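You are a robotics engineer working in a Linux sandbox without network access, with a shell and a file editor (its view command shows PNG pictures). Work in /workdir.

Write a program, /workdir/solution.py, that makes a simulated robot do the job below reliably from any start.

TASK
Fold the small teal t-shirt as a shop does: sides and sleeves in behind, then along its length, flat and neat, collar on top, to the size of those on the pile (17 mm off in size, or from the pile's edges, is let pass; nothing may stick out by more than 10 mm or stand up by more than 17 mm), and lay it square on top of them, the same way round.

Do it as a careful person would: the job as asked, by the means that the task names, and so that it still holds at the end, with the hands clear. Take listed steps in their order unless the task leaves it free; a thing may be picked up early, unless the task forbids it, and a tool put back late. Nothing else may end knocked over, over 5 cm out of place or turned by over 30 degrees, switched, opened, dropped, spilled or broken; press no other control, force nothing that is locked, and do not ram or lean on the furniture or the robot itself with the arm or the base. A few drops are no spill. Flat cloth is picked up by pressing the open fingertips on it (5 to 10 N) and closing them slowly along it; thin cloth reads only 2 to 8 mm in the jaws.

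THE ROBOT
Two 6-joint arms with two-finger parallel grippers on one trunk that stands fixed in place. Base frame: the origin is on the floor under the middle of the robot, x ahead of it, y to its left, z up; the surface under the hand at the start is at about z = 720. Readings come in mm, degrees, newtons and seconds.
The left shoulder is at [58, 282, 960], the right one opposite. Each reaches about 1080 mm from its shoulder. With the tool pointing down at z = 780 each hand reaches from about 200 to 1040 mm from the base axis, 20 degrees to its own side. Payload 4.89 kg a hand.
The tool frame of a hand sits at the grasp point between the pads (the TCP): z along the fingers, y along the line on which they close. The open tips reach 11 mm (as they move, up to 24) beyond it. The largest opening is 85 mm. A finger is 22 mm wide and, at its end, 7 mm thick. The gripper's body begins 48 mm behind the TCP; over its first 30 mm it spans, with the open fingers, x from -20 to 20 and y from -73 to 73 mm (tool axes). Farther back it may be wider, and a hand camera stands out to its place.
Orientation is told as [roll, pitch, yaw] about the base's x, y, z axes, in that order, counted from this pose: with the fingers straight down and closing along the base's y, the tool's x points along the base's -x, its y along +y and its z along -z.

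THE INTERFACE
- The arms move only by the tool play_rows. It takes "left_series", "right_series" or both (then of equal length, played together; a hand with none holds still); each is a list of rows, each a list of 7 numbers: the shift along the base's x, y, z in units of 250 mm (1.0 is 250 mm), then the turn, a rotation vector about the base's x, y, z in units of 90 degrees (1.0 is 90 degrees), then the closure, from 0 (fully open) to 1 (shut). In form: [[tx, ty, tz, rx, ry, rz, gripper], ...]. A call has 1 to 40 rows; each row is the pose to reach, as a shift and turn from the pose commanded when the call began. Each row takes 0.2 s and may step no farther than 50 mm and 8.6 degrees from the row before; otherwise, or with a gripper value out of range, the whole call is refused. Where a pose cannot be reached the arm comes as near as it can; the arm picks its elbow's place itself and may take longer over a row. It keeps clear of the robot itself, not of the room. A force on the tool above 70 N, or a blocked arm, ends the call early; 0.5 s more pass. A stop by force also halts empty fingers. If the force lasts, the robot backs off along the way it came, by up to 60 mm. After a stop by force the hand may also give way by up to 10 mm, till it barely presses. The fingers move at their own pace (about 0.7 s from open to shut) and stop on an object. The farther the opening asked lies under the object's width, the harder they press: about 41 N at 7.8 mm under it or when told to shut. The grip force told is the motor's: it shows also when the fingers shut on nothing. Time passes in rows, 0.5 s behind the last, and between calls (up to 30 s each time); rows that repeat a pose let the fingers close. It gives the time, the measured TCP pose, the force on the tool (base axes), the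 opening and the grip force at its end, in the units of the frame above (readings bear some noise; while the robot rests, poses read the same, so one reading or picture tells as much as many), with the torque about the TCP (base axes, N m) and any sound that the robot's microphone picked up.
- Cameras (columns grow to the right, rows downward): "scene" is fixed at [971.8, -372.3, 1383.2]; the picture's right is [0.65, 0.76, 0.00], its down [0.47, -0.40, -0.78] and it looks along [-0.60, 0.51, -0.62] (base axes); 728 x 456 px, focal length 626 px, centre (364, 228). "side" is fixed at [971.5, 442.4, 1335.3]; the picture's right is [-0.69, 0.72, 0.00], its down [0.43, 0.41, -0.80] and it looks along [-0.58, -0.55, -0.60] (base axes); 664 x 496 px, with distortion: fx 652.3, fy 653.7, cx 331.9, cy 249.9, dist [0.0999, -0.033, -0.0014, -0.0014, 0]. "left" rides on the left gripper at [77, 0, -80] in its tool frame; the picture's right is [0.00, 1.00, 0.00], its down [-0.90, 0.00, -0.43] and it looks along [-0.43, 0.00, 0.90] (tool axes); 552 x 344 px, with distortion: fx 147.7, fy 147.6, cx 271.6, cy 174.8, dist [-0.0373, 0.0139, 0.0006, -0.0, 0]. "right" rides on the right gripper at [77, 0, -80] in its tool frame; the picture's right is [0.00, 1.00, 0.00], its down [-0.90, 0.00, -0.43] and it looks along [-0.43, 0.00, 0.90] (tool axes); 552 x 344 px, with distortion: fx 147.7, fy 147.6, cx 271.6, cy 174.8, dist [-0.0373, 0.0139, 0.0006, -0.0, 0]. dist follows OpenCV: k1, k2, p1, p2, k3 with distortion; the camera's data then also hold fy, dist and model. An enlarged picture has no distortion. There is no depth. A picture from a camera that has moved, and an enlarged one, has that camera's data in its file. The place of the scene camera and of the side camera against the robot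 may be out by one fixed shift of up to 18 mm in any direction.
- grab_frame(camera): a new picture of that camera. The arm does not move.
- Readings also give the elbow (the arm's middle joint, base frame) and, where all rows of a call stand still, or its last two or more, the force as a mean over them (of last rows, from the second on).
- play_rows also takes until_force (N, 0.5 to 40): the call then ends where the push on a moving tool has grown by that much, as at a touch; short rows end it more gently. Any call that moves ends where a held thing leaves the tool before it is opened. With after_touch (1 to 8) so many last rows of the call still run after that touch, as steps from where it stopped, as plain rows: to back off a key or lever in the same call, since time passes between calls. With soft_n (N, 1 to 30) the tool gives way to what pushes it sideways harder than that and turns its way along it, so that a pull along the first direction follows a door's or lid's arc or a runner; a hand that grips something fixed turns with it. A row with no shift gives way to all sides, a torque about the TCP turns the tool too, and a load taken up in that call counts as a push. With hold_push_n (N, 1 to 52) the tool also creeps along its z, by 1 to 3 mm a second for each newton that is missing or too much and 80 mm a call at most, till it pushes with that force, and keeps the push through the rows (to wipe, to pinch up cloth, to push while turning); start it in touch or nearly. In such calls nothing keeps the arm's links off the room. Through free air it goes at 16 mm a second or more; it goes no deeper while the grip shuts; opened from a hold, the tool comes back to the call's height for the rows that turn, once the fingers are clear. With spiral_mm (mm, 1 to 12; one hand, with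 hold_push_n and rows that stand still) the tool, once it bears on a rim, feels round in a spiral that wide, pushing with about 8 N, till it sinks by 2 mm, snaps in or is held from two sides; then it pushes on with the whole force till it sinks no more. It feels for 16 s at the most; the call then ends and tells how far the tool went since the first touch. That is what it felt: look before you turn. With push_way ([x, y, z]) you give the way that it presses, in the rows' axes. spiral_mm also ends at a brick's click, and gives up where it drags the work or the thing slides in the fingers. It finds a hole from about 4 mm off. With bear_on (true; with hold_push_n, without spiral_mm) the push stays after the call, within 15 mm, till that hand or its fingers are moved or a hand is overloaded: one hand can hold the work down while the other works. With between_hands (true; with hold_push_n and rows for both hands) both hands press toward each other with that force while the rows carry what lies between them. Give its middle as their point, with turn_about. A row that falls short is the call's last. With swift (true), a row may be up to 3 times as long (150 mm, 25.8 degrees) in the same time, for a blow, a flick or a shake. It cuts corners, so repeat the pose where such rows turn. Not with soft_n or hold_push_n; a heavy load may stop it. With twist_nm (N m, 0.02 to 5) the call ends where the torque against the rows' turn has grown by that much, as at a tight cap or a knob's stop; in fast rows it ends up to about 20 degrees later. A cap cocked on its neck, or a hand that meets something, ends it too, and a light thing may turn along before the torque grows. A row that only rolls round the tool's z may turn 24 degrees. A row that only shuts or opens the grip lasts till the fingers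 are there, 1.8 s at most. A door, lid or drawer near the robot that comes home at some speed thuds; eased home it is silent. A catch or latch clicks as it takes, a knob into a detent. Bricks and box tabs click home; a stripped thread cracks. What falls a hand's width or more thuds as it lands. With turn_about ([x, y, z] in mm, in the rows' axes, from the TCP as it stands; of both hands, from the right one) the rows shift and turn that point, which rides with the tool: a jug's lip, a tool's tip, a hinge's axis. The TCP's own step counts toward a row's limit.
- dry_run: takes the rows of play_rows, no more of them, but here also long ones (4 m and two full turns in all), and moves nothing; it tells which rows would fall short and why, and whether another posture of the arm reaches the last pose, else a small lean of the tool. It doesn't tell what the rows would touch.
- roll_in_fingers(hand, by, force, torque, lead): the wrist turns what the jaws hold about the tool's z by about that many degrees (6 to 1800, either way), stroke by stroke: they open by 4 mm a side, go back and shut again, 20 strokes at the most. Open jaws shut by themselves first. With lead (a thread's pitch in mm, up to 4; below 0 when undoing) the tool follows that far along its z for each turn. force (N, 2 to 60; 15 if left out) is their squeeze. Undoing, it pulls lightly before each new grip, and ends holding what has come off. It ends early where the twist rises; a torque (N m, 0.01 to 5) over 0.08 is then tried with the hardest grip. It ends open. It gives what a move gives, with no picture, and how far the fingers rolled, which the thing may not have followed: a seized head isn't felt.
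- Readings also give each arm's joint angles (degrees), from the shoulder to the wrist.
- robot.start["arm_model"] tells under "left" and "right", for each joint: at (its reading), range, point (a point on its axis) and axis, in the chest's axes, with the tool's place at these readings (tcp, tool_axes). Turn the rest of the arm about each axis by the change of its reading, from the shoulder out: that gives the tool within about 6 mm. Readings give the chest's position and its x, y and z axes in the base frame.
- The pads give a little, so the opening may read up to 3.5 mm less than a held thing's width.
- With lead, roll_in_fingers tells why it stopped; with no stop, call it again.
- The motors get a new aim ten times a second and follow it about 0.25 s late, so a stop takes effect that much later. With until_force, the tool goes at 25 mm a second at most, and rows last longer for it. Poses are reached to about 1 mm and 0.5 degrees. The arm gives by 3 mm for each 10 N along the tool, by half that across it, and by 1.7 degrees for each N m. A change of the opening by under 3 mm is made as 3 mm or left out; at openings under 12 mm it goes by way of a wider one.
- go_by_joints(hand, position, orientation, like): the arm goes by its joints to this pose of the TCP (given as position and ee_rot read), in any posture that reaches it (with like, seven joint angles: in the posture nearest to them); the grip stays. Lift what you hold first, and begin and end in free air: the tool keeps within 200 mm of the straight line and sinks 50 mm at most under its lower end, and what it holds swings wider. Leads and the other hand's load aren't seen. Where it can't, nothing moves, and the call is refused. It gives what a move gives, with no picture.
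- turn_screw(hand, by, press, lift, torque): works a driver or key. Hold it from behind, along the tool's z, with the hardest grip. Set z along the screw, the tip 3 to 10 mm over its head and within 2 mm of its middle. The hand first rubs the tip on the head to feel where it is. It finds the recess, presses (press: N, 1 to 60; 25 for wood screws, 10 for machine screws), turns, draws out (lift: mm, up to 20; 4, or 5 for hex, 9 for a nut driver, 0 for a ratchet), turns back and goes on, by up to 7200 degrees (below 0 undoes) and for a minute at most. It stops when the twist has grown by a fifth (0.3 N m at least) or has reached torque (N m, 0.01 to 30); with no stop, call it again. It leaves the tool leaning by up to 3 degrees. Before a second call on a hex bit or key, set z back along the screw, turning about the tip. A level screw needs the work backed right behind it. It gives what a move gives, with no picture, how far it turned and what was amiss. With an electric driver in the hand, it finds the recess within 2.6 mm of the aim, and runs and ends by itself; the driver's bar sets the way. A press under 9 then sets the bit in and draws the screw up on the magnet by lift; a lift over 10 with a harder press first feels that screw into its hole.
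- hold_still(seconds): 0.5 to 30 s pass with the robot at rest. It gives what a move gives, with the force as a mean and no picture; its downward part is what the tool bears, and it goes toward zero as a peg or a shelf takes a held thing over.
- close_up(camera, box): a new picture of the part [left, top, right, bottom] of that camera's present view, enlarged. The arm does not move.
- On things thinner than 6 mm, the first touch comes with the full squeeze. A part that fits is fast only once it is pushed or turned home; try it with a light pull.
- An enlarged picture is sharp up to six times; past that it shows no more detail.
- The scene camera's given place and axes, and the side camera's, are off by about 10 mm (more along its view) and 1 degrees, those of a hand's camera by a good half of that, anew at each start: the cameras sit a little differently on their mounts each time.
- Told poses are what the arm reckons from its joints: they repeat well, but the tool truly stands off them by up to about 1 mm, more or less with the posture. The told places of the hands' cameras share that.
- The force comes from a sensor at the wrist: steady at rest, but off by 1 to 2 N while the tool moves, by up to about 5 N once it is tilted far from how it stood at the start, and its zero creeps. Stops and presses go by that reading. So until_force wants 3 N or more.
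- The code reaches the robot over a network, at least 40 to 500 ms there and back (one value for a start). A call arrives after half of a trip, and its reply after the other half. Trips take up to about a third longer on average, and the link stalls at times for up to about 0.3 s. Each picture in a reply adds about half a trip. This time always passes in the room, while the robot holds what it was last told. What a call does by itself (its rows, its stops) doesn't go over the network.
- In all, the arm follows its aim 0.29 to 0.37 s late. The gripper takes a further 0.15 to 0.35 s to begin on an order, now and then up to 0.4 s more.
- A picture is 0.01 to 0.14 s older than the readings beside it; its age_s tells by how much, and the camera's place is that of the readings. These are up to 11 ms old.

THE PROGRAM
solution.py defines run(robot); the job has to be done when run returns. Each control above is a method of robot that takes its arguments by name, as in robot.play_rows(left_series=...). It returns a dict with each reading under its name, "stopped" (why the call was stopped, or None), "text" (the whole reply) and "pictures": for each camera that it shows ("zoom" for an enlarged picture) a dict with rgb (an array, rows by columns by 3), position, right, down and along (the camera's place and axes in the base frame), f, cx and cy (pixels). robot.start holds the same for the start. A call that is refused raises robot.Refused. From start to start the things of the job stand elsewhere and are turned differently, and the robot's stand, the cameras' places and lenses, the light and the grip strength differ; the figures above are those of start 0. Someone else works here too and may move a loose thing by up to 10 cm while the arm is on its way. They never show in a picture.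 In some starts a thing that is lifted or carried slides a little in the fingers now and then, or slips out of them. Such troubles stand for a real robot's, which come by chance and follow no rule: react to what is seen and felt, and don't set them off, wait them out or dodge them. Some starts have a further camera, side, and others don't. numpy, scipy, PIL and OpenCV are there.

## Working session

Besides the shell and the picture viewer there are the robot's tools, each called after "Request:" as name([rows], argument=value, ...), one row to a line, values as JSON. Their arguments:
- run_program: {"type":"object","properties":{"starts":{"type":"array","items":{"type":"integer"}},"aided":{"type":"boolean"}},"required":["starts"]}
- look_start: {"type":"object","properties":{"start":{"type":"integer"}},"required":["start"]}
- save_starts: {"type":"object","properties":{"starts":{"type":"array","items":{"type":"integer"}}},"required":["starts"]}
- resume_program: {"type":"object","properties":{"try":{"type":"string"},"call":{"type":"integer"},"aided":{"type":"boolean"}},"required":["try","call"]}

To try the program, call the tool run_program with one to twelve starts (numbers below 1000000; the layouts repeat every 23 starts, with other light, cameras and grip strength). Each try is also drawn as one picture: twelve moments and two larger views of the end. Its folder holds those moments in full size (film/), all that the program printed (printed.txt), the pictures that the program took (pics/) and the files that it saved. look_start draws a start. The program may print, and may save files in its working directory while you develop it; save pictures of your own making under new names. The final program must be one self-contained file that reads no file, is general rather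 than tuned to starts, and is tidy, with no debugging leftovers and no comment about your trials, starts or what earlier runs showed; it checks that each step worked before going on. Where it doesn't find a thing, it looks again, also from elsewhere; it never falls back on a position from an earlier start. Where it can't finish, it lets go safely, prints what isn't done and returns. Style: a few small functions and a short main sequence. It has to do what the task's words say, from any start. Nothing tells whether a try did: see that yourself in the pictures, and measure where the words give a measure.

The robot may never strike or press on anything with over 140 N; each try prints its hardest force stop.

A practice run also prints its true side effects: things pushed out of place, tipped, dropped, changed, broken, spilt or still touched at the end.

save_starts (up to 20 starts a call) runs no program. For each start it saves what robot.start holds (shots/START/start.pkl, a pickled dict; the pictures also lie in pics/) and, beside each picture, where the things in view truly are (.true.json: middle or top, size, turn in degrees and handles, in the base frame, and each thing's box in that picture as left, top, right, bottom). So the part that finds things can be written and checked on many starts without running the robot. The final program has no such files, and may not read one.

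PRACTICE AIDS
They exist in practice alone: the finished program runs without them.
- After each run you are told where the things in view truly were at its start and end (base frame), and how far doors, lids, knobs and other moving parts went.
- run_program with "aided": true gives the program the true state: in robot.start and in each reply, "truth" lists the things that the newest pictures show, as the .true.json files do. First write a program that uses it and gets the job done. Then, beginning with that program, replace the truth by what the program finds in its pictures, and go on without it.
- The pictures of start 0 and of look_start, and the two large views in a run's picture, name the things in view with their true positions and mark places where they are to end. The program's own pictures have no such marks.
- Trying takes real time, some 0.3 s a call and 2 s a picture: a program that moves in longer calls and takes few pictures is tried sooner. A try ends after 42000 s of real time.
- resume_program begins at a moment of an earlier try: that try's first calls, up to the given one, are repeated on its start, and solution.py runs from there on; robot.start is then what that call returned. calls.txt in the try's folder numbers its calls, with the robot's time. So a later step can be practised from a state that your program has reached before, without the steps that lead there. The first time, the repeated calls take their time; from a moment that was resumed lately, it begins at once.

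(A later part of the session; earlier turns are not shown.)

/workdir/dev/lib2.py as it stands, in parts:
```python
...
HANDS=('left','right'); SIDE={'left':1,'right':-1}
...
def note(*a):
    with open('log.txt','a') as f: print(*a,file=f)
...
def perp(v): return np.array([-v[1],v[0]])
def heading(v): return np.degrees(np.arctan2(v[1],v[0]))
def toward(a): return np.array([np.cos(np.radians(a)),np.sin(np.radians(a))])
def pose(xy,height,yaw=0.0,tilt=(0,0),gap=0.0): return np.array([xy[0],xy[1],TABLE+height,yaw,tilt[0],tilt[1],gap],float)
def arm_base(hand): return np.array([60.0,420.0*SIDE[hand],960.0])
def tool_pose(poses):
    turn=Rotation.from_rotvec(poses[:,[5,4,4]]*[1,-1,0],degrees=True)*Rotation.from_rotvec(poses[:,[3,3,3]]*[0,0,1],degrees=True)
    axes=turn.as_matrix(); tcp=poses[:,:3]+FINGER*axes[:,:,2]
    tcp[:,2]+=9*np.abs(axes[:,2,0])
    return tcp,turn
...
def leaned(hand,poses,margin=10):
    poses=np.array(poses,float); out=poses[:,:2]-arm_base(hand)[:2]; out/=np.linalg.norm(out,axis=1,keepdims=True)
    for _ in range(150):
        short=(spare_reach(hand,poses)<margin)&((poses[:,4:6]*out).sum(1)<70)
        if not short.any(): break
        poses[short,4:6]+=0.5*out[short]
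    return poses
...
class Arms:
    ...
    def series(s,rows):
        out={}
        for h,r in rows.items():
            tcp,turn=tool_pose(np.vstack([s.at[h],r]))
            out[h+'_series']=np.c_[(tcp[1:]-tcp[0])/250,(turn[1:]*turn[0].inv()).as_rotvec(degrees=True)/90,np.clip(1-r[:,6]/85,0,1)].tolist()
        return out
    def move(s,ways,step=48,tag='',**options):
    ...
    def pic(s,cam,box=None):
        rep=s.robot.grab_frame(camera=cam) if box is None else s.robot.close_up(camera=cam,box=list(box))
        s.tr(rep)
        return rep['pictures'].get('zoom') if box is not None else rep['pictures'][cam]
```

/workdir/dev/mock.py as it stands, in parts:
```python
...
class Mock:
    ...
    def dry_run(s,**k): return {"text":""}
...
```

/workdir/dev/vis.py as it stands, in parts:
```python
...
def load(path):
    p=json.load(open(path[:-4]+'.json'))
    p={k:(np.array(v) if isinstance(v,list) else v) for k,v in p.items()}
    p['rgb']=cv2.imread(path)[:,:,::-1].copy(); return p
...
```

View /workdir/dev/v2.png

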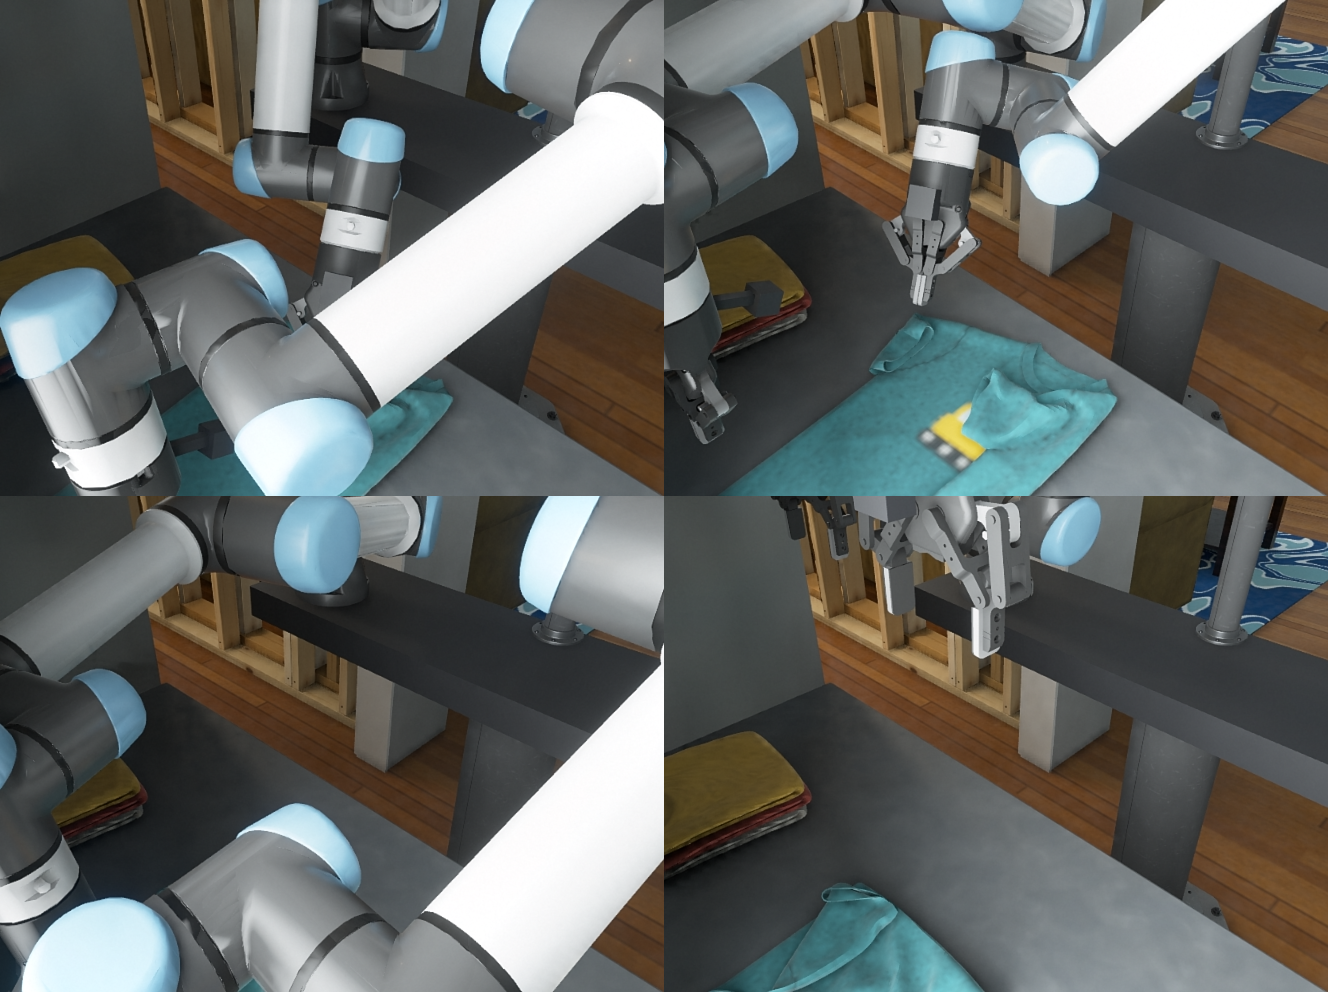

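```bash
cd /workdir
cat > dev/e4.py <<'EOF'
import pickle
def run(robot):
    b=Arms(robot); home={h:b.at[h].copy() for h in HANDS}
    hd=heading(-perp(home['left'][:2]-home['right'][:2])); f=toward(hd); note('hd',hd)
    for k,(fw,inw,z,yaw,tilt) in enumerate([(0,40,390,0,-12),(0,40,340,-60,0),(0,20,250,0,18),(0,40,340,55,0)]):
        b.move({h:[pose(home[h][:2]+f*fw-SIDE[h]*perp(f)*inw,z,hd+yaw*SIDE[h],f*tilt,85)]*2 for h in HANDS})
        for h in HANDS:
            b.pic(h,[116,8,436,208])
            if k<2: b.pic(h)
    b.move({'left':[pose((500,330),200,gap=30)],'right':[pose((450,-180),200,gap=30)]})
    rng=np.random.default_rng(int(home['left'][0]*10)); data=[]
    for i in range(110):
        c=np.array([rng.uniform(500,780),rng.uniform(-150,250)]); a=rng.uniform(-130,130); d=rng.uniform(20,300); z=rng.choice([0,60,400],p=[.5,.3,.2])
        W={h:[pose(c+SIDE[h]*d/2*perp(toward(a)),z+rng.uniform(0,60),rng.uniform(-100,100),rng.normal(0,10,2),30)] for h in HANDS}
        rows={h:leaned(h,np.linspace(b.at[h],W[h][0],41)[1:]) for h in HANDS}
        try: data.append((rows,robot.dry_run(**b.series(rows))['text']))
        except robot.Refused as e: note(e)
    pickle.dump(data,open('dry.pkl','wb'))
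EOF
cat dev/lib2.py dev/e4.py > solution.py
```

```text
(no output)
```

Request:
run_program(starts=[0,4,5,6,9,10,11,13,15,17,18,20], aided=true)

```text
start 0: the program ran to its end; ended at 50 s after 127 calls; force stops 0; side effects: none; picture: runs/013_start0/film.png
truly, at the start (base frame, mm): small teal t-shirt middle [700.0, 25.0, 746.0], its own corners (two of the hem, then the upper outer ends) [[716.0, 13.0, 721.0], [699.0, 78.0, 721.0], [688.0, 119.0, 725.0], [743.0, -65.0, 721.0]], the middle of its top edge [732.0, 135.0, 721.0], 24% lying open; folded t-shirt middle [754.0, -290.0, 772.0], turned -97.0 degrees; folded t-shirt middle [752.0, -295.0, 751.0], turned -96.0 degrees; folded t-shirt middle [757.0, -303.0, 730.0], turned -99.0 degrees; walnut peg middle [700.0, 424.0, 737.0], turned -90.0 degrees; raised panel middle [505.0, 475.0, 729.0], turned -90.0 degrees; raised panel middle [597.0, 475.0, 729.0], turned -90.0 degrees; walnut peg middle [700.0, 470.0, 737.0], turned -90.0 degrees; walnut peg middle [750.0, 424.0, 737.0], turned -90.0 degrees; peg holder middle [725.0, 470.0, 729.0], turned -90.0 degrees; walnut peg middle [750.0, 470.0, 737.0], turned -90.0 degrees; walnut peg middle [700.0, 516.0, 737.0], turned -90.0 degrees
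truly, at the end (base frame, mm): small teal t-shirt middle [700.0, 25.0, 746.0], its own corners (two of the hem, then the upper outer ends) [[716.0, 13.0, 721.0], [699.0, 78.0, 721.0], [688.0, 119.0, 725.0], [743.0, -65.0, 721.0]], the middle of its top edge [732.0, 135.0, 721.0], 24% lying open; raised panel middle [505.0, 475.0, 729.0], turned -90.0 degrees; raised panel middle [597.0, 475.0, 729.0], turned -90.0 degrees; walnut peg middle [700.0, 424.0, 737.0], turned -90.0 degrees; walnut peg middle [700.0, 470.0, 737.0], turned -90.0 degrees; walnut peg middle [750.0, 424.0, 737.0], turned -90.0 degrees; walnut peg middle [700.0, 516.0, 737.0], turned -90.0 degrees; peg holder middle [725.0, 470.0, 729.0], turned -90.0 degrees; walnut peg middle [750.0, 470.0, 737.0], turned -90.0 degrees; folded t-shirt middle [754.0, -290.0, 772.0], turned -97.0 degrees; folded t-shirt middle [752.0, -295.0, 751.0], turned -96.0 degrees; walnut peg middle [750.0, 516.0, 737.0], turned -90.0 degrees; folded t-shirt middle [757.0, -303.0, 730.0], turned -99.0 degrees

start 4: the program ran to its end; ended at 65 s after 127 calls; force stops 0; side effects: none; picture: runs/013_start4/film.png
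truly, at the start (base frame, mm): small teal t-shirt middle [733.0, -87.0, 746.0], its own corners (two of the hem, then the upper outer ends) [[749.0, -97.0, 721.0], [727.0, -34.0, 721.0], [712.0, 6.0, 725.0], [784.0, -172.0, 721.0]], the middle of its top edge [755.0, 26.0, 721.0], 24% lying open; folded t-shirt middle [757.0, -342.0, 772.0], turned -96.0 degrees; folded t-shirt middle [755.0, -346.0, 751.0], turned -95.0 degrees; folded t-shirt middle [761.0, -354.0, 730.0], turned -97.0 degrees; raised panel middle [605.0, 375.0, 729.0], turned -90.0 degrees; raised panel middle [697.0, 375.0, 729.0], turned -90.0 degrees; walnut peg middle [800.0, 324.0, 737.0], turned -90.0 degrees; walnut peg middle [800.0, 370.0, 737.0], turned -90.0 degrees; walnut peg middle [850.0, 324.0, 737.0], turned -90.0 degrees; peg holder middle [825.0, 370.0, 729.0], turned -90.0 degrees; walnut peg middle [800.0, 416.0, 737.0], turned -90.0 degrees; walnut peg middle [850.0, 370.0, 737.0], turned -90.0 degrees; walnut peg middle [850.0, 416.0, 737.0], turned -90.0 degrees
truly, at the end (base frame, mm): small teal t-shirt middle [733.0, -87.0, 746.0], its own corners (two of the hem, then the upper outer ends) [[749.0, -97.0, 721.0], [727.0, -34.0, 721.0], [712.0, 6.0, 725.0], [784.0, -172.0, 721.0]], the middle of its top edge [755.0, 26.0, 721.0], 24% lying open; raised panel middle [605.0, 375.0, 729.0], turned -90.0 degrees; raised panel middle [697.0, 375.0, 729.0], turned -90.0 degrees; walnut peg middle [800.0, 324.0, 737.0], turned -90.0 degrees; walnut peg middle [800.0, 370.0, 737.0], turned -90.0 degrees; walnut peg middle [800.0, 416.0, 737.0], turned -90.0 degrees; folded t-shirt middle [757.0, -342.0, 772.0], turned -96.0 degrees; peg holder middle [825.0, 370.0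, 729.0], turned -90.0 degrees; folded t-shirt middle [755.0, -346.0, 751.0], turned -95.0 degrees; walnut peg middle [850.0, 324.0, 737.0], turned -90.0 degrees; walnut peg middle [850.0, 370.0, 737.0], turned -90.0 degrees; folded t-shirt middle [761.0, -354.0, 730.0], turned -97.0 degrees; walnut peg middle [850.0, 416.0, 737.0], turned -90.0 degrees

start 5: the program ran to its end; ended at 60 s after 127 calls; force stops 0; side effects: none; picture: runs/013_start5/film.png
truly, at the start (base frame, mm): small teal t-shirt middle [641.0, 24.0, 746.0], its own corners (two of the hem, then the upper outer ends) [[658.0, 16.0, 721.0], [629.0, 77.0, 721.0], [611.0, 114.0, 725.0], [700.0, -55.0, 721.0]], the middle of its top edge [651.0, 139.0, 721.0], 24% lying open; folded t-shirt middle [769.0, -194.0, 772.0], turned -107.0 degrees; walnut peg middle [700.0, 474.0, 737.0], turned -90.0 degrees; folded t-shirt middle [766.0, -197.0, 751.0], turned -106.0 degrees; walnut peg middle [750.0, 474.0, 737.0], turned -90.0 degrees; walnut peg middle [700.0, 520.0, 737.0], turned -90.0 degrees; folded t-shirt middle [770.0, -202.0, 730.0], turned -108.0 degrees; raised panel middle [597.0, 525.0, 729.0], turned -90.0 degrees; walnut peg middle [750.0, 520.0, 737.0], turned -90.0 degrees; peg holder middle [725.0, 520.0, 729.0], turned -90.0 degrees; raised panel middle [505.0, 525.0, 729.0], turned -90.0 degrees; walnut peg middle [700.0, 566.0, 737.0], turned -90.0 degrees; walnut peg middle [750.0, 566.0, 737.0], turned -90.0 degrees
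truly, at the end (base frame, mm): small teal t-shirt middle [641.0, 24.0, 746.0], its own corners (two of the hem, then the upper outer ends) [[658.0, 16.0, 721.0], [629.0, 77.0, 721.0], [611.0, 114.0, 725.0], [700.0, -55.0, 721.0]], the middle of its top edge [651.0, 139.0, 721.0], 24% lying open; raised panel middle [505.0, 525.0, 729.0], turned -90.0 degrees; raised panel middle [597.0, 525.0, 729.0], turned -90.0 degrees; walnut peg middle [700.0, 474.0, 737.0], turned -90.0 degrees; walnut peg middle [700.0, 520.0, 737.0], turned -90.0 degrees; walnut peg middle [750.0, 474.0, 737.0], turned -90.0 degrees; folded t-shirt middle [769.0, -194.0, 772.0], turned -107.0 degrees; peg holder middle [725.0, 520.0, 729.0], turned -90.0 degrees; folded t-shirt middle [766.0, -197.0, 751.0], turned -106.0 degrees; walnut peg middle [700.0, 566.0, 737.0], turned -90.0 degrees; walnut peg middle [750.0, 520.0, 737.0], turned -90.0 degrees; folded t-shirt middle [770.0, -202.0, 730.0], turned -108.0 degrees; walnut peg middle [750.0, 566.0, 737.0], turned -90.0 degrees

start 6: the program ran to its end; ended at 32 s after 127 calls; force stops 0; side effects: none; picture: runs/013_start6/film.png
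truly, at the start (base frame, mm): small teal t-shirt middle [717.0, 109.0, 746.0], its own corners (two of the hem, then the upper outer ends) [[735.0, 104.0, 721.0], [698.0, 159.0, 721.0], [675.0, 194.0, 725.0], [787.0, 39.0, 721.0]], the middle of its top edge [711.0, 224.0, 721.0], 24% lying open; folded t-shirt middle [756.0, -104.0, 772.0], turned -94.0 degrees; folded t-shirt middle [755.0, -106.0, 751.0], turned -93.0 degrees; folded t-shirt middle [760.0, -114.0, 730.0], turned -95.0 degrees; raised panel middle [505.0, 575.0, 729.0], turned -90.0 degrees; walnut peg middle [700.0, 524.0, 737.0], turned -90.0 degrees; raised panel middle [597.0, 575.0, 729.0], turned -90.0 degrees; walnut peg middle [750.0, 524.0, 737.0], turned -90.0 degrees; walnut peg middle [700.0, 570.0, 737.0], turned -90.0 degrees; peg holder middle [725.0, 570.0, 729.0], turned -90.0 degrees; walnut peg middle [750.0, 570.0, 737.0], turned -90.0 degrees; walnut peg middle [700.0, 616.0, 737.0], turned -90.0 degrees
truly, at the end (base frame, mm): small teal t-shirt middle [717.0, 109.0, 746.0], its own corners (two of the hem, then the upper outer ends) [[735.0, 104.0, 721.0], [698.0, 159.0, 721.0], [675.0, 194.0, 725.0], [787.0, 39.0, 721.0]], the middle of its top edge [711.0, 224.0, 721.0], 24% lying open; raised panel middle [505.0, 575.0, 729.0], turned -90.0 degrees; raised panel middle [597.0, 575.0, 729.0], turned -90.0 degrees; walnut peg middle [700.0, 524.0, 737.0], turned -90.0 degrees; folded t-shirt middle [756.0, -104.0, 772.0], turned -94.0 degrees; folded t-shirt middle [755.0, -106.0, 751.0], turned -93.0 degrees; walnut peg middle [700.0, 570.0, 737.0], turned -90.0 degrees; walnut peg middle [750.0, 524.0, 737.0], turned -90.0 degrees; folded t-shirt middle [760.0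, -114.0, 730.0], turned -95.0 degrees; peg holder middle [725.0, 570.0, 729.0], turned -90.0 degrees; walnut peg middle [750.0, 570.0, 737.0], turned -90.0 degrees; walnut peg middle [700.0, 616.0, 737.0], turned -90.0 degrees; walnut peg middle [750.0, 616.0, 737.0], turned -90.0 degrees

start 9: the program ran to its end; ended at 27 s after 127 calls; force stops 0; side effects: none; picture: runs/013_start9/film.png
truly, at the start (base frame, mm): small teal t-shirt middle [805.0, 252.0, 746.0], its own corners (two of the hem, then the upper outer ends) [[819.0, 239.0, 721.0], [811.0, 306.0, 721.0], [805.0, 347.0, 725.0], [836.0, 158.0, 721.0]], the middle of its top edge [851.0, 358.0, 721.0], 24% lying open; raised panel middle [605.0, 625.0, 729.0], turned -90.0 degrees; folded t-shirt middle [824.0, -130.0, 772.0], turned -79.0 degrees; raised panel middle [697.0, 625.0, 729.0], turned -90.0 degrees; folded t-shirt middle [824.0, -125.0, 751.0], turned -78.0 degrees; walnut peg middle [800.0, 574.0, 737.0], turned -90.0 degrees; folded t-shirt middle [831.0, -130.0, 730.0], turned -81.0 degrees; walnut peg middle [800.0, 620.0, 737.0], turned -90.0 degrees
truly, at the end (base frame, mm): small teal t-shirt middle [805.0, 252.0, 746.0], its own corners (two of the hem, then the upper outer ends) [[819.0, 239.0, 721.0], [811.0, 306.0, 721.0], [805.0, 347.0, 725.0], [836.0, 158.0, 721.0]], the middle of its top edge [851.0, 358.0, 721.0], 24% lying open; raised panel middle [605.0, 625.0, 729.0], turned -90.0 degrees; folded t-shirt middle [824.0, -130.0, 772.0], turned -79.0 degrees; raised panel middle [697.0, 625.0, 729.0], turned -90.0 degrees; folded t-shirt middle [824.0, -125.0, 751.0], turned -78.0 degrees; folded t-shirt middle [831.0, -130.0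, 730.0], turned -81.0 degrees; walnut peg middle [800.0, 574.0, 737.0], turned -90.0 degrees

start 10: the program ran to its end; ended at 36 s after 127 calls; force stops 0; side effects: none; picture: runs/013_start10/film.png
truly, at the start (base frame, mm): small teal t-shirt middle [652.0, -416.0, 746.0], its own corners (two of the hem, then the upper outer ends) [[662.0, -432.0, 721.0], [669.0, -366.0, 721.0], [673.0, -324.0, 725.0], [661.0, -515.0, 721.0]], the middle of its top edge [720.0, -324.0, 721.0], 24% lying open; folded t-shirt middle [419.0, -681.0, 772.0], turned -126.0 degrees; folded t-shirt middle [423.0, -678.0, 751.0], turned -125.0 degrees; folded t-shirt middle [425.0, -686.0, 730.0], turned -128.0 degrees; raised panel middle [799.0, 14.0, 729.0], turned -135.0 degrees; raised panel middle [864.0, -51.0, 729.0], turned -135.0 degrees
truly, at the end (base frame, mm): small teal t-shirt middle [652.0, -416.0, 746.0], its own corners (two of the hem, then the upper outer ends) [[662.0, -432.0, 721.0], [669.0, -366.0, 721.0], [673.0, -324.0, 725.0], [661.0, -515.0, 721.0]], the middle of its top edge [720.0, -324.0, 721.0], 24% lying open

start 11: the program ran to its end; ended at 20 s after 127 calls; force stops 0; side effects: none; picture: runs/013_start11/film.png
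truly, at the start (base frame, mm): small teal t-shirt middle [598.0, -149.0, 746.0], its own corners (two of the hem, then the upper outer ends) [[612.0, -162.0, 721.0], [604.0, -95.0, 721.0], [599.0, -54.0, 725.0], [628.0, -243.0, 721.0]], the middle of its top edge [645.0, -43.0, 721.0], 24% lying open; folded t-shirt middle [663.0, -503.0, 772.0], turned -95.0 degrees; folded t-shirt middle [662.0, -506.0, 751.0], turned -94.0 degrees; walnut peg middle [600.0, 224.0, 737.0], turned -90.0 degrees; folded t-shirt middle [667.0, -514.0, 730.0], turned -97.0 degrees; walnut peg middle [650.0, 224.0, 737.0], turned -90.0 degrees; walnut peg middle [600.0, 270.0, 737.0], turned -90.0 degrees; walnut peg middle [650.0, 270.0, 737.0], turned -90.0 degrees; raised panel middle [497.0, 275.0, 729.0], turned -90.0 degrees; peg holder middle [625.0, 270.0, 729.0], turned -90.0 degrees; walnut peg middle [600.0, 316.0, 737.0], turned -90.0 degrees; walnut peg middle [650.0, 316.0, 737.0], turned -90.0 degrees; raised panel middle [405.0, 275.0, 729.0], turned -90.0 degrees
truly, at the end (base frame, mm): small teal t-shirt middle [598.0, -149.0, 746.0], its own corners (two of the hem, then the upper outer ends) [[612.0, -162.0, 721.0], [604.0, -95.0, 721.0], [599.0, -54.0, 725.0], [628.0, -243.0, 721.0]], the middle of its top edge [645.0, -43.0, 721.0], 24% lying open; raised panel middle [497.0, 275.0, 729.0], turned -90.0 degrees; walnut peg middle [600.0, 316.0, 737.0], turned -90.0 degrees; walnut peg middle [600.0, 270.0, 737.0], turned -90.0 degrees; raised panel middle [405.0, 275.0, 729.0], turned -90.0 degrees; walnut peg middle [600.0, 224.0, 737.0], turned -90.0 degrees; walnut peg middle [650.0, 316.0, 737.0], turned -90.0 degrees; peg holder middle [625.0, 270.0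, 729.0], turned -90.0 degrees; walnut peg middle [650.0, 270.0, 737.0], turned -90.0 degrees; walnut peg middle [650.0, 224.0, 737.0], turned -90.0 degrees; folded t-shirt middle [663.0, -503.0, 772.0], turned -95.0 degrees; folded t-shirt middle [662.0, -506.0, 751.0], turned -94.0 degrees; folded t-shirt middle [667.0, -514.0, 730.0], turned -97.0 degrees

start 13: the program ran to its end; ended at 25 s after 127 calls; force stops 0; side effects: none; picture: runs/013_start13/film.png
truly, at the start (base frame, mm): small teal t-shirt middle [784.0, 91.0, 746.0], its own corners (two of the hem, then the upper outer ends) [[801.0, 82.0, 721.0], [775.0, 144.0, 721.0], [758.0, 182.0, 725.0], [840.0, 9.0, 721.0]], the middle of its top edge [799.0, 205.0, 721.0], 24% lying open; raised panel middle [655.0, 525.0, 729.0], turned -90.0 degrees; raised panel middle [747.0, 525.0, 729.0], turned -90.0 degrees; walnut peg middle [850.0, 474.0, 737.0], turned -90.0 degrees; walnut peg middle [850.0, 520.0, 737.0], turned -90.0 degrees; walnut peg middle [900.0, 474.0, 737.0], turned -90.0 degrees; peg holder middle [875.0, 520.0, 729.0], turned -90.0 degrees; walnut peg middle [850.0, 566.0, 737.0], turned -90.0 degrees; walnut peg middle [900.0, 520.0, 737.0], turned -90.0 degrees; folded t-shirt middle [807.0, -228.0, 772.0], turned -59.0 degrees; folded t-shirt middle [805.0, -233.0, 751.0], turned -58.0 degrees; folded t-shirt middle [814.0, -235.0, 730.0], turned -61.0 degrees
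truly, at the end (base frame, mm): small teal t-shirt middle [784.0, 91.0, 746.0], its own corners (two of the hem, then the upper outer ends) [[801.0, 82.0, 721.0], [775.0, 144.0, 721.0], [758.0, 182.0, 725.0], [840.0, 9.0, 721.0]], the middle of its top edge [799.0, 205.0, 721.0], 24% lying open; raised panel middle [655.0, 525.0, 729.0], turned -90.0 degrees; raised panel middle [747.0, 525.0, 729.0], turned -90.0 degrees; folded t-shirt middle [807.0, -228.0, 772.0], turned -59.0 degrees; folded t-shirt middle [805.0, -233.0, 751.0], turned -58.0 degrees; folded t-shirt middle [814.0, -235.0, 730.0], turned -61.0 degrees; walnut peg middle [850.0, 474.0, 737.0], turned -90.0 degrees; walnut peg middle [850.0, 520.0, 737.0], turned -90.0 degrees

start 15: the program ran to its end; ended at 40 s after 127 calls; force stops 0; side effects: none; picture: runs/013_start15/film.png
truly, at the start (base frame, mm): small teal t-shirt middle [719.0, 147.0, 746.0], its own corners (two of the hem, then the upper outer ends) [[738.0, 148.0, 721.0], [683.0, 187.0, 721.0], [649.0, 211.0, 725.0], [810.0, 107.0, 721.0]], the middle of its top edge [672.0, 252.0, 721.0], 24% lying open; folded t-shirt middle [707.0, -79.0, 772.0], turned -57.0 degrees; folded t-shirt middle [704.0, -84.0, 751.0], turned -56.0 degrees; folded t-shirt middle [713.0, -86.0, 730.0], turned -59.0 degrees; raised panel middle [505.0, 625.0, 729.0], turned -90.0 degrees; walnut peg middle [700.0, 574.0, 737.0], turned -90.0 degrees; raised panel middle [597.0, 625.0, 729.0], turned -90.0 degrees; walnut peg middle [750.0, 574.0, 737.0], turned -90.0 degrees; walnut peg middle [700.0, 620.0, 737.0], turned -90.0 degrees; peg holder middle [725.0, 620.0, 729.0], turned -90.0 degrees; walnut peg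 middle [750.0, 620.0, 737.0], turned -90.0 degrees; walnut peg middle [700.0, 666.0, 737.0], turned -90.0 degrees
truly, at the end (base frame, mm): small teal t-shirt middle [719.0, 147.0, 746.0], its own corners (two of the hem, then the upper outer ends) [[738.0, 148.0, 721.0], [683.0, 187.0, 721.0], [649.0, 211.0, 725.0], [810.0, 107.0, 721.0]], the middle of its top edge [672.0, 252.0, 721.0], 24% lying open; folded t-shirt middle [707.0, -79.0, 772.0], turned -57.0 degrees; folded t-shirt middle [704.0, -84.0, 751.0], turned -56.0 degrees; folded t-shirt middle [713.0, -86.0, 730.0], turned -59.0 degrees; raised panel middle [505.0, 625.0, 729.0], turned -90.0 degrees; walnut peg middle [700.0, 574.0, 737.0], turned -90.0 degrees; raised panel middle [597.0, 625.0, 729.0], turned -90.0 degrees; walnut peg middle [750.0, 574.0, 737.0], turned -90.0 degrees; walnut peg middle [700.0, 620.0, 737.0], turned -90.0 degrees; peg holder middle [725.0, 620.0, 729.0], turned -90.0 degrees; walnut peg middle [750.0, 620.0, 737.0], turned -90.0 degrees; walnut peg middle [700.0, 666.0, 737.0], turned -90.0 degrees

start 17: the program ran to its end; ended at 23 s after 127 calls; force stops 0; side effects: none; picture: runs/013_start17/film.png
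truly, at the start (base frame, mm): small teal t-shirt middle [595.0, -114.0, 746.0], its own corners (two of the hem, then the upper outer ends) [[614.0, -119.0, 721.0], [573.0, -65.0, 721.0], [547.0, -32.0, 725.0], [670.0, -179.0, 721.0]], the middle of its top edge [581.0, 0.0, 721.0], 24% lying open; folded t-shirt middle [639.0, -384.0, 772.0], turned -117.0 degrees; folded t-shirt middle [635.0, -379.0, 751.0], turned -116.0 degrees; folded t-shirt middle [638.0, -387.0, 730.0], turned -118.0 degrees; walnut peg middle [650.0, 274.0, 737.0], turned -90.0 degrees; walnut peg middle [700.0, 274.0, 737.0], turned -90.0 degrees; walnut peg middle [650.0, 320.0, 737.0], turned -90.0 degrees; raised panel middle [547.0, 325.0, 729.0], turned -90.0 degrees; raised panel middle [455.0, 325.0, 729.0], turned -90.0 degrees; walnut peg middle [700.0, 320.0, 737.0], turned -90.0 degrees; peg holder middle [675.0, 320.0, 729.0], turned -90.0 degrees; walnut peg middle [650.0, 366.0, 737.0], turned -90.0 degrees; walnut peg middle [700.0, 366.0, 737.0], turned -90.0 degrees
truly, at the end (base frame, mm): small teal t-shirt middle [595.0, -114.0, 746.0], its own corners (two of the hem, then the upper outer ends) [[614.0, -119.0, 721.0], [573.0, -65.0, 721.0], [547.0, -32.0, 725.0], [670.0, -179.0, 721.0]], the middle of its top edge [581.0, 0.0, 721.0], 24% lying open; raised panel middle [455.0, 325.0, 729.0], turned -90.0 degrees; raised panel middle [547.0, 325.0, 729.0], turned -90.0 degrees; walnut peg middle [650.0, 320.0, 737.0], turned -90.0 degrees; walnut peg middle [650.0, 366.0, 737.0], turned -90.0 degrees; walnut peg middle [650.0, 274.0, 737.0], turned -90.0 degrees; peg holder middle [675.0, 320.0, 729.0], turned -90.0 degrees; walnut peg middle [700.0, 320.0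, 737.0], turned -90.0 degrees; walnut peg middle [700.0, 366.0, 737.0], turned -90.0 degrees; walnut peg middle [700.0, 274.0, 737.0], turned -90.0 degrees; folded t-shirt middle [639.0, -384.0, 772.0], turned -117.0 degrees; folded t-shirt middle [635.0, -379.0, 751.0], turned -116.0 degrees; folded t-shirt middle [638.0, -387.0, 730.0], turned -118.0 degrees

start 18: the program ran to its end; ended at 24 s after 127 calls; force stops 0; side effects: none; picture: runs/013_start18/film.png
truly, at the start (base frame, mm): small teal t-shirt middle [471.0, -440.0, 746.0], its own corners (two of the hem, then the upper outer ends) [[472.0, -459.0, 721.0], [510.0, -404.0, 721.0], [533.0, -369.0, 725.0], [432.0, -531.0, 721.0]], the middle of its top edge [575.0, -391.0, 721.0], 24% lying open; raised panel middle [658.0, 14.0, 729.0], turned -135.0 degrees; raised panel middle [723.0, -51.0, 729.0], turned -135.0 degrees; folded t-shirt middle [316.0, -627.0, 772.0], turned -134.0 degrees; folded t-shirt middle [318.0, -627.0, 751.0], turned -133.0 degrees; walnut peg middle [759.0, -160.0, 737.0], turned -135.0 degrees; folded t-shirt middle [316.0, -635.0, 730.0], turned -135.0 degrees; walnut peg middle [795.0, -195.0, 737.0], turned -135.0 degrees; peg holder middle [810.0, -145.0, 729.0], turned -135.0 degrees
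truly, at the end (base frame, mm): small teal t-shirt middle [471.0, -440.0, 746.0], its own corners (two of the hem, then the upper outer ends) [[472.0, -459.0, 721.0], [510.0, -404.0, 721.0], [533.0, -369.0, 725.0], [432.0, -531.0, 721.0]], the middle of its top edge [575.0, -391.0, 721.0], 24% lying open; raised panel middle [658.0, 14.0, 729.0], turned -135.0 degrees; walnut peg middle [759.0, -160.0, 737.0], turned -135.0 degrees; raised panel middle [723.0, -51.0, 729.0], turned -135.0 degrees; walnut peg middle [795.0, -195.0, 737.0], turned -135.0 degrees; walnut peg middle [792.0, -127.0, 737.0], turned -135.0 degrees; peg holder middle [810.0, -145.0, 729.0], turned -135.0 degrees; walnut peg middle [825.0, -94.0, 737.0], turned -135.0 degrees

start 20: the program ran to its end; ended at 68 s after 127 calls; force stops 0; side effects: none; picture: runs/013_start20/film.png
truly, at the start (base frame, mm): small teal t-shirt middle [731.0, 65.0, 746.0], its own corners (two of the hem, then the upper outer ends) [[750.0, 61.0, 721.0], [708.0, 113.0, 721.0], [682.0, 146.0, 725.0], [807.0, 1.0, 721.0]], the middle of its top edge [715.0, 179.0, 721.0], 24% lying open; folded t-shirt middle [767.0, -172.0, 772.0], turned -102.0 degrees; folded t-shirt middle [764.0, -179.0, 751.0], turned -101.0 degrees; folded t-shirt middle [769.0, -184.0, 730.0], turned -103.0 degrees
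truly, at the end (base frame, mm): small teal t-shirt middle [731.0, 65.0, 746.0], its own corners (two of the hem, then the upper outer ends) [[750.0, 61.0, 721.0], [708.0, 113.0, 721.0], [682.0, 146.0, 725.0], [807.0, 1.0, 721.0]], the middle of its top edge [715.0, 179.0, 721.0], 24% lying open; raised panel middle [605.0, 525.0, 729.0], turned -90.0 degrees; raised panel middle [697.0, 525.0, 729.0], turned -90.0 degrees; folded t-shirt middle [767.0, -172.0, 772.0], turned -102.0 degrees; folded t-shirt middle [764.0, -179.0, 751.0], turned -101.0 degrees; folded t-shirt middle [769.0, -184.0, 730.0], turned -103.0 degrees; walnut peg middle [800.0, 474.0, 737.0], turned -90.0 degrees; walnut peg middle [800.0, 520.0, 737.0], turned -90.0 degrees; walnut peg middle [850.0, 474.0, 737.0], turned -90.0 degrees; walnut peg middle [800.0, 566.0, 737.0], turned -90.0 degrees; peg holder middle [825.0, 520.0, 729.0], turned -90.0 degrees; walnut peg middle [850.0, 520.0, 737.0], turned -90.0 degrees
```

```bash
cd /workdir/dev; grep -h "hd\|short\|stopped" ../runs/013_*/log.txt | cut -c1-150 | sort | uniq | head -20; cat > col.py <<'EOF'
import pickle,glob,re,collections
exec(open('lib2.py').read())
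def links(hand,poses):
    tcp,turn=tool_pose(poses); axes=turn.as_matrix(); back=axes[:,:,2]; s=SIDE[hand]; base=arm_base(hand)
    wrist=tcp+242*back; d=wrist-base
    a=np.arctan2(d[:,1],d[:,0])+s*np.arcsin(np.minimum(1,134/np.hypot(d[:,0],d[:,1])))
    f=np.c_[np.cos(a),np.sin(a),0*a]; across=np.c_[-np.sin(a),np.cos(a),0*a]; link=np.cross(across,back); link/=np.linalg.norm(link,axis=1,keepdims=True)
    w2=wrist-100*link; w1=w2+s*127*across
    u,v=((w1-base)*f).sum(1),w1[:,2]-960; D=np.hypot(u,v)
    b=np.arctan2(v,u)+np.arccos(np.clip((425**2+D*D-392**2)/(2*425*D),-1,1))
    el=base+425*(np.cos(b)[:,None]*f+np.c_[0*b,0*b,np.sin(b)])
    inn=-s*across
    return [(base+138*inn,el+138*inn),(el,el+160*inn),(el+7*inn,w1),(w1,w2+20*inn),(w2-20*link,wrist),(wrist+20*back,tcp+100*back),(tcp+100*back,tcp+20*back),(tcp+100*back,tcp+85*back-80*axes[:,:,0])]
def dists(A,B):
    t=np.linspace(0,1,12)[None,:,None]
    P=[a[:,None]+(b-a)[:,None]*t for a,b in A]; Q=[a[:,None]+(b-a)[:,None]*t for a,b in B]
    return np.array([[np.linalg.norm(p[:,:,None]-q[:,None],axis=3).min((1,2)) for q in Q] for p in P]).transpose(2,0,1)
if __name__=='__main__':
    cnt=collections.Counter(); free=[]; hit=[]; other=[]
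    for f in glob.glob('../runs/013_*/dry.pkl'):
        for rows,text in pickle.load(open(f,'rb')):
            m=[(int(a),b) for a,b in re.findall(r'\(row (\d+): ([^;]*);',text)]
            D=dists(links('left',rows['left']),links('right',rows['right']))
            if not m: cnt['ok']+=1; free+=list(D[::2]); continue
            r,why=min(m); cnt[why]+=1; free+=list(D[:max(0,r-1)][::-2])
            if 'other arm' in why: hit.append(D[r-1])
            else: other.append((why,rows['left'][r-1].round(),rows['right'][r-1].round()))
    print(cnt); print(*other[:8],sep='\n')
    pickle.dump((np.array(free),np.array(hit)),open('col.pkl','wb'))
    F=np.array(free); F=np.minimum(F,F.transpose(0,2,1)); print(len(F),len(hit)); print(F.min(0).round())
    R=F.min(0); H=np.array(hit); ex=(H-R).reshape(len(H),-1); print(np.percentile(ex.min(1),[5,25,50,75,90,95,99,100]).round())
EOF
python3 col.py
```

```text
hd -0.9301884164542223
hd -10.45947565736063
hd -14.436841068472436
hd -17.003464876875515
hd -19.991448646906235
hd 11.431688972708143
hd 13.215848453780145
hd 2.704157498185905
hd 21.122558885559577
hd 3.622696943904228
hd 7.8113884223832075
hd 9.046167060275012
Counter({'ok': 921, 'the arm would meet the other arm': 399})

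25147 399
[[286. 264. 225. 146. 148. 148. 209. 171.]
 [264. 249. 211. 131. 133. 133. 197. 171.]
 [225. 211. 190.  68.  40.  39. 100. 100.]
 [146. 131.  68.  11.   4.   5.  70.  46.]
 [148. 133.  40.   4.   3.   4.  69.  50.]
 [148. 133.  39.   5.   4.   4.   5.   4.]
 [209. 197. 100.  70.  69.   5.   3.   1.]
 [171. 171. 100.  46.  50.   4.   1.   2.]]
[ 5. 34. 53. 64. 70. 72. 78. 82.]
```

```bash
cd /workdir; ls; ls dev runs
```

```text
dev
pics
runs
shots
solution.py
start0
dev:
arm.py
col.pkl
col.py
e1.py
e2.py
e3.py
e4.py
lib0.py
lib1.py
lib2.py
m_left0.png
m_left1.png
m_right0.png
m_right1.png
m_scene0.png
m_scene1.png
mk.py
mock.py
mont.py
ov.py
v.png
v2.png
vis.py

runs:
002_start1
004_start0
005_start0
005_start2
005_start3
005_start8
007_start0
007_start115
007_start138
007_start161
007_start184
007_start207
007_start23
007_start230
007_start253
007_start46
007_start69
007_start92
008_start0
008_start115
008_start138
008_start161
008_start184
008_start207
008_start23
008_start230
008_start253
008_start46
008_start69
008_start92
009_start0
010_start0
011_start0
012_start0
013_start0
013_start10
013_start11
013_start13
013_start15
013_start17
013_start18
013_start20
013_start4
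013_start5
013_start6
013_start9
```

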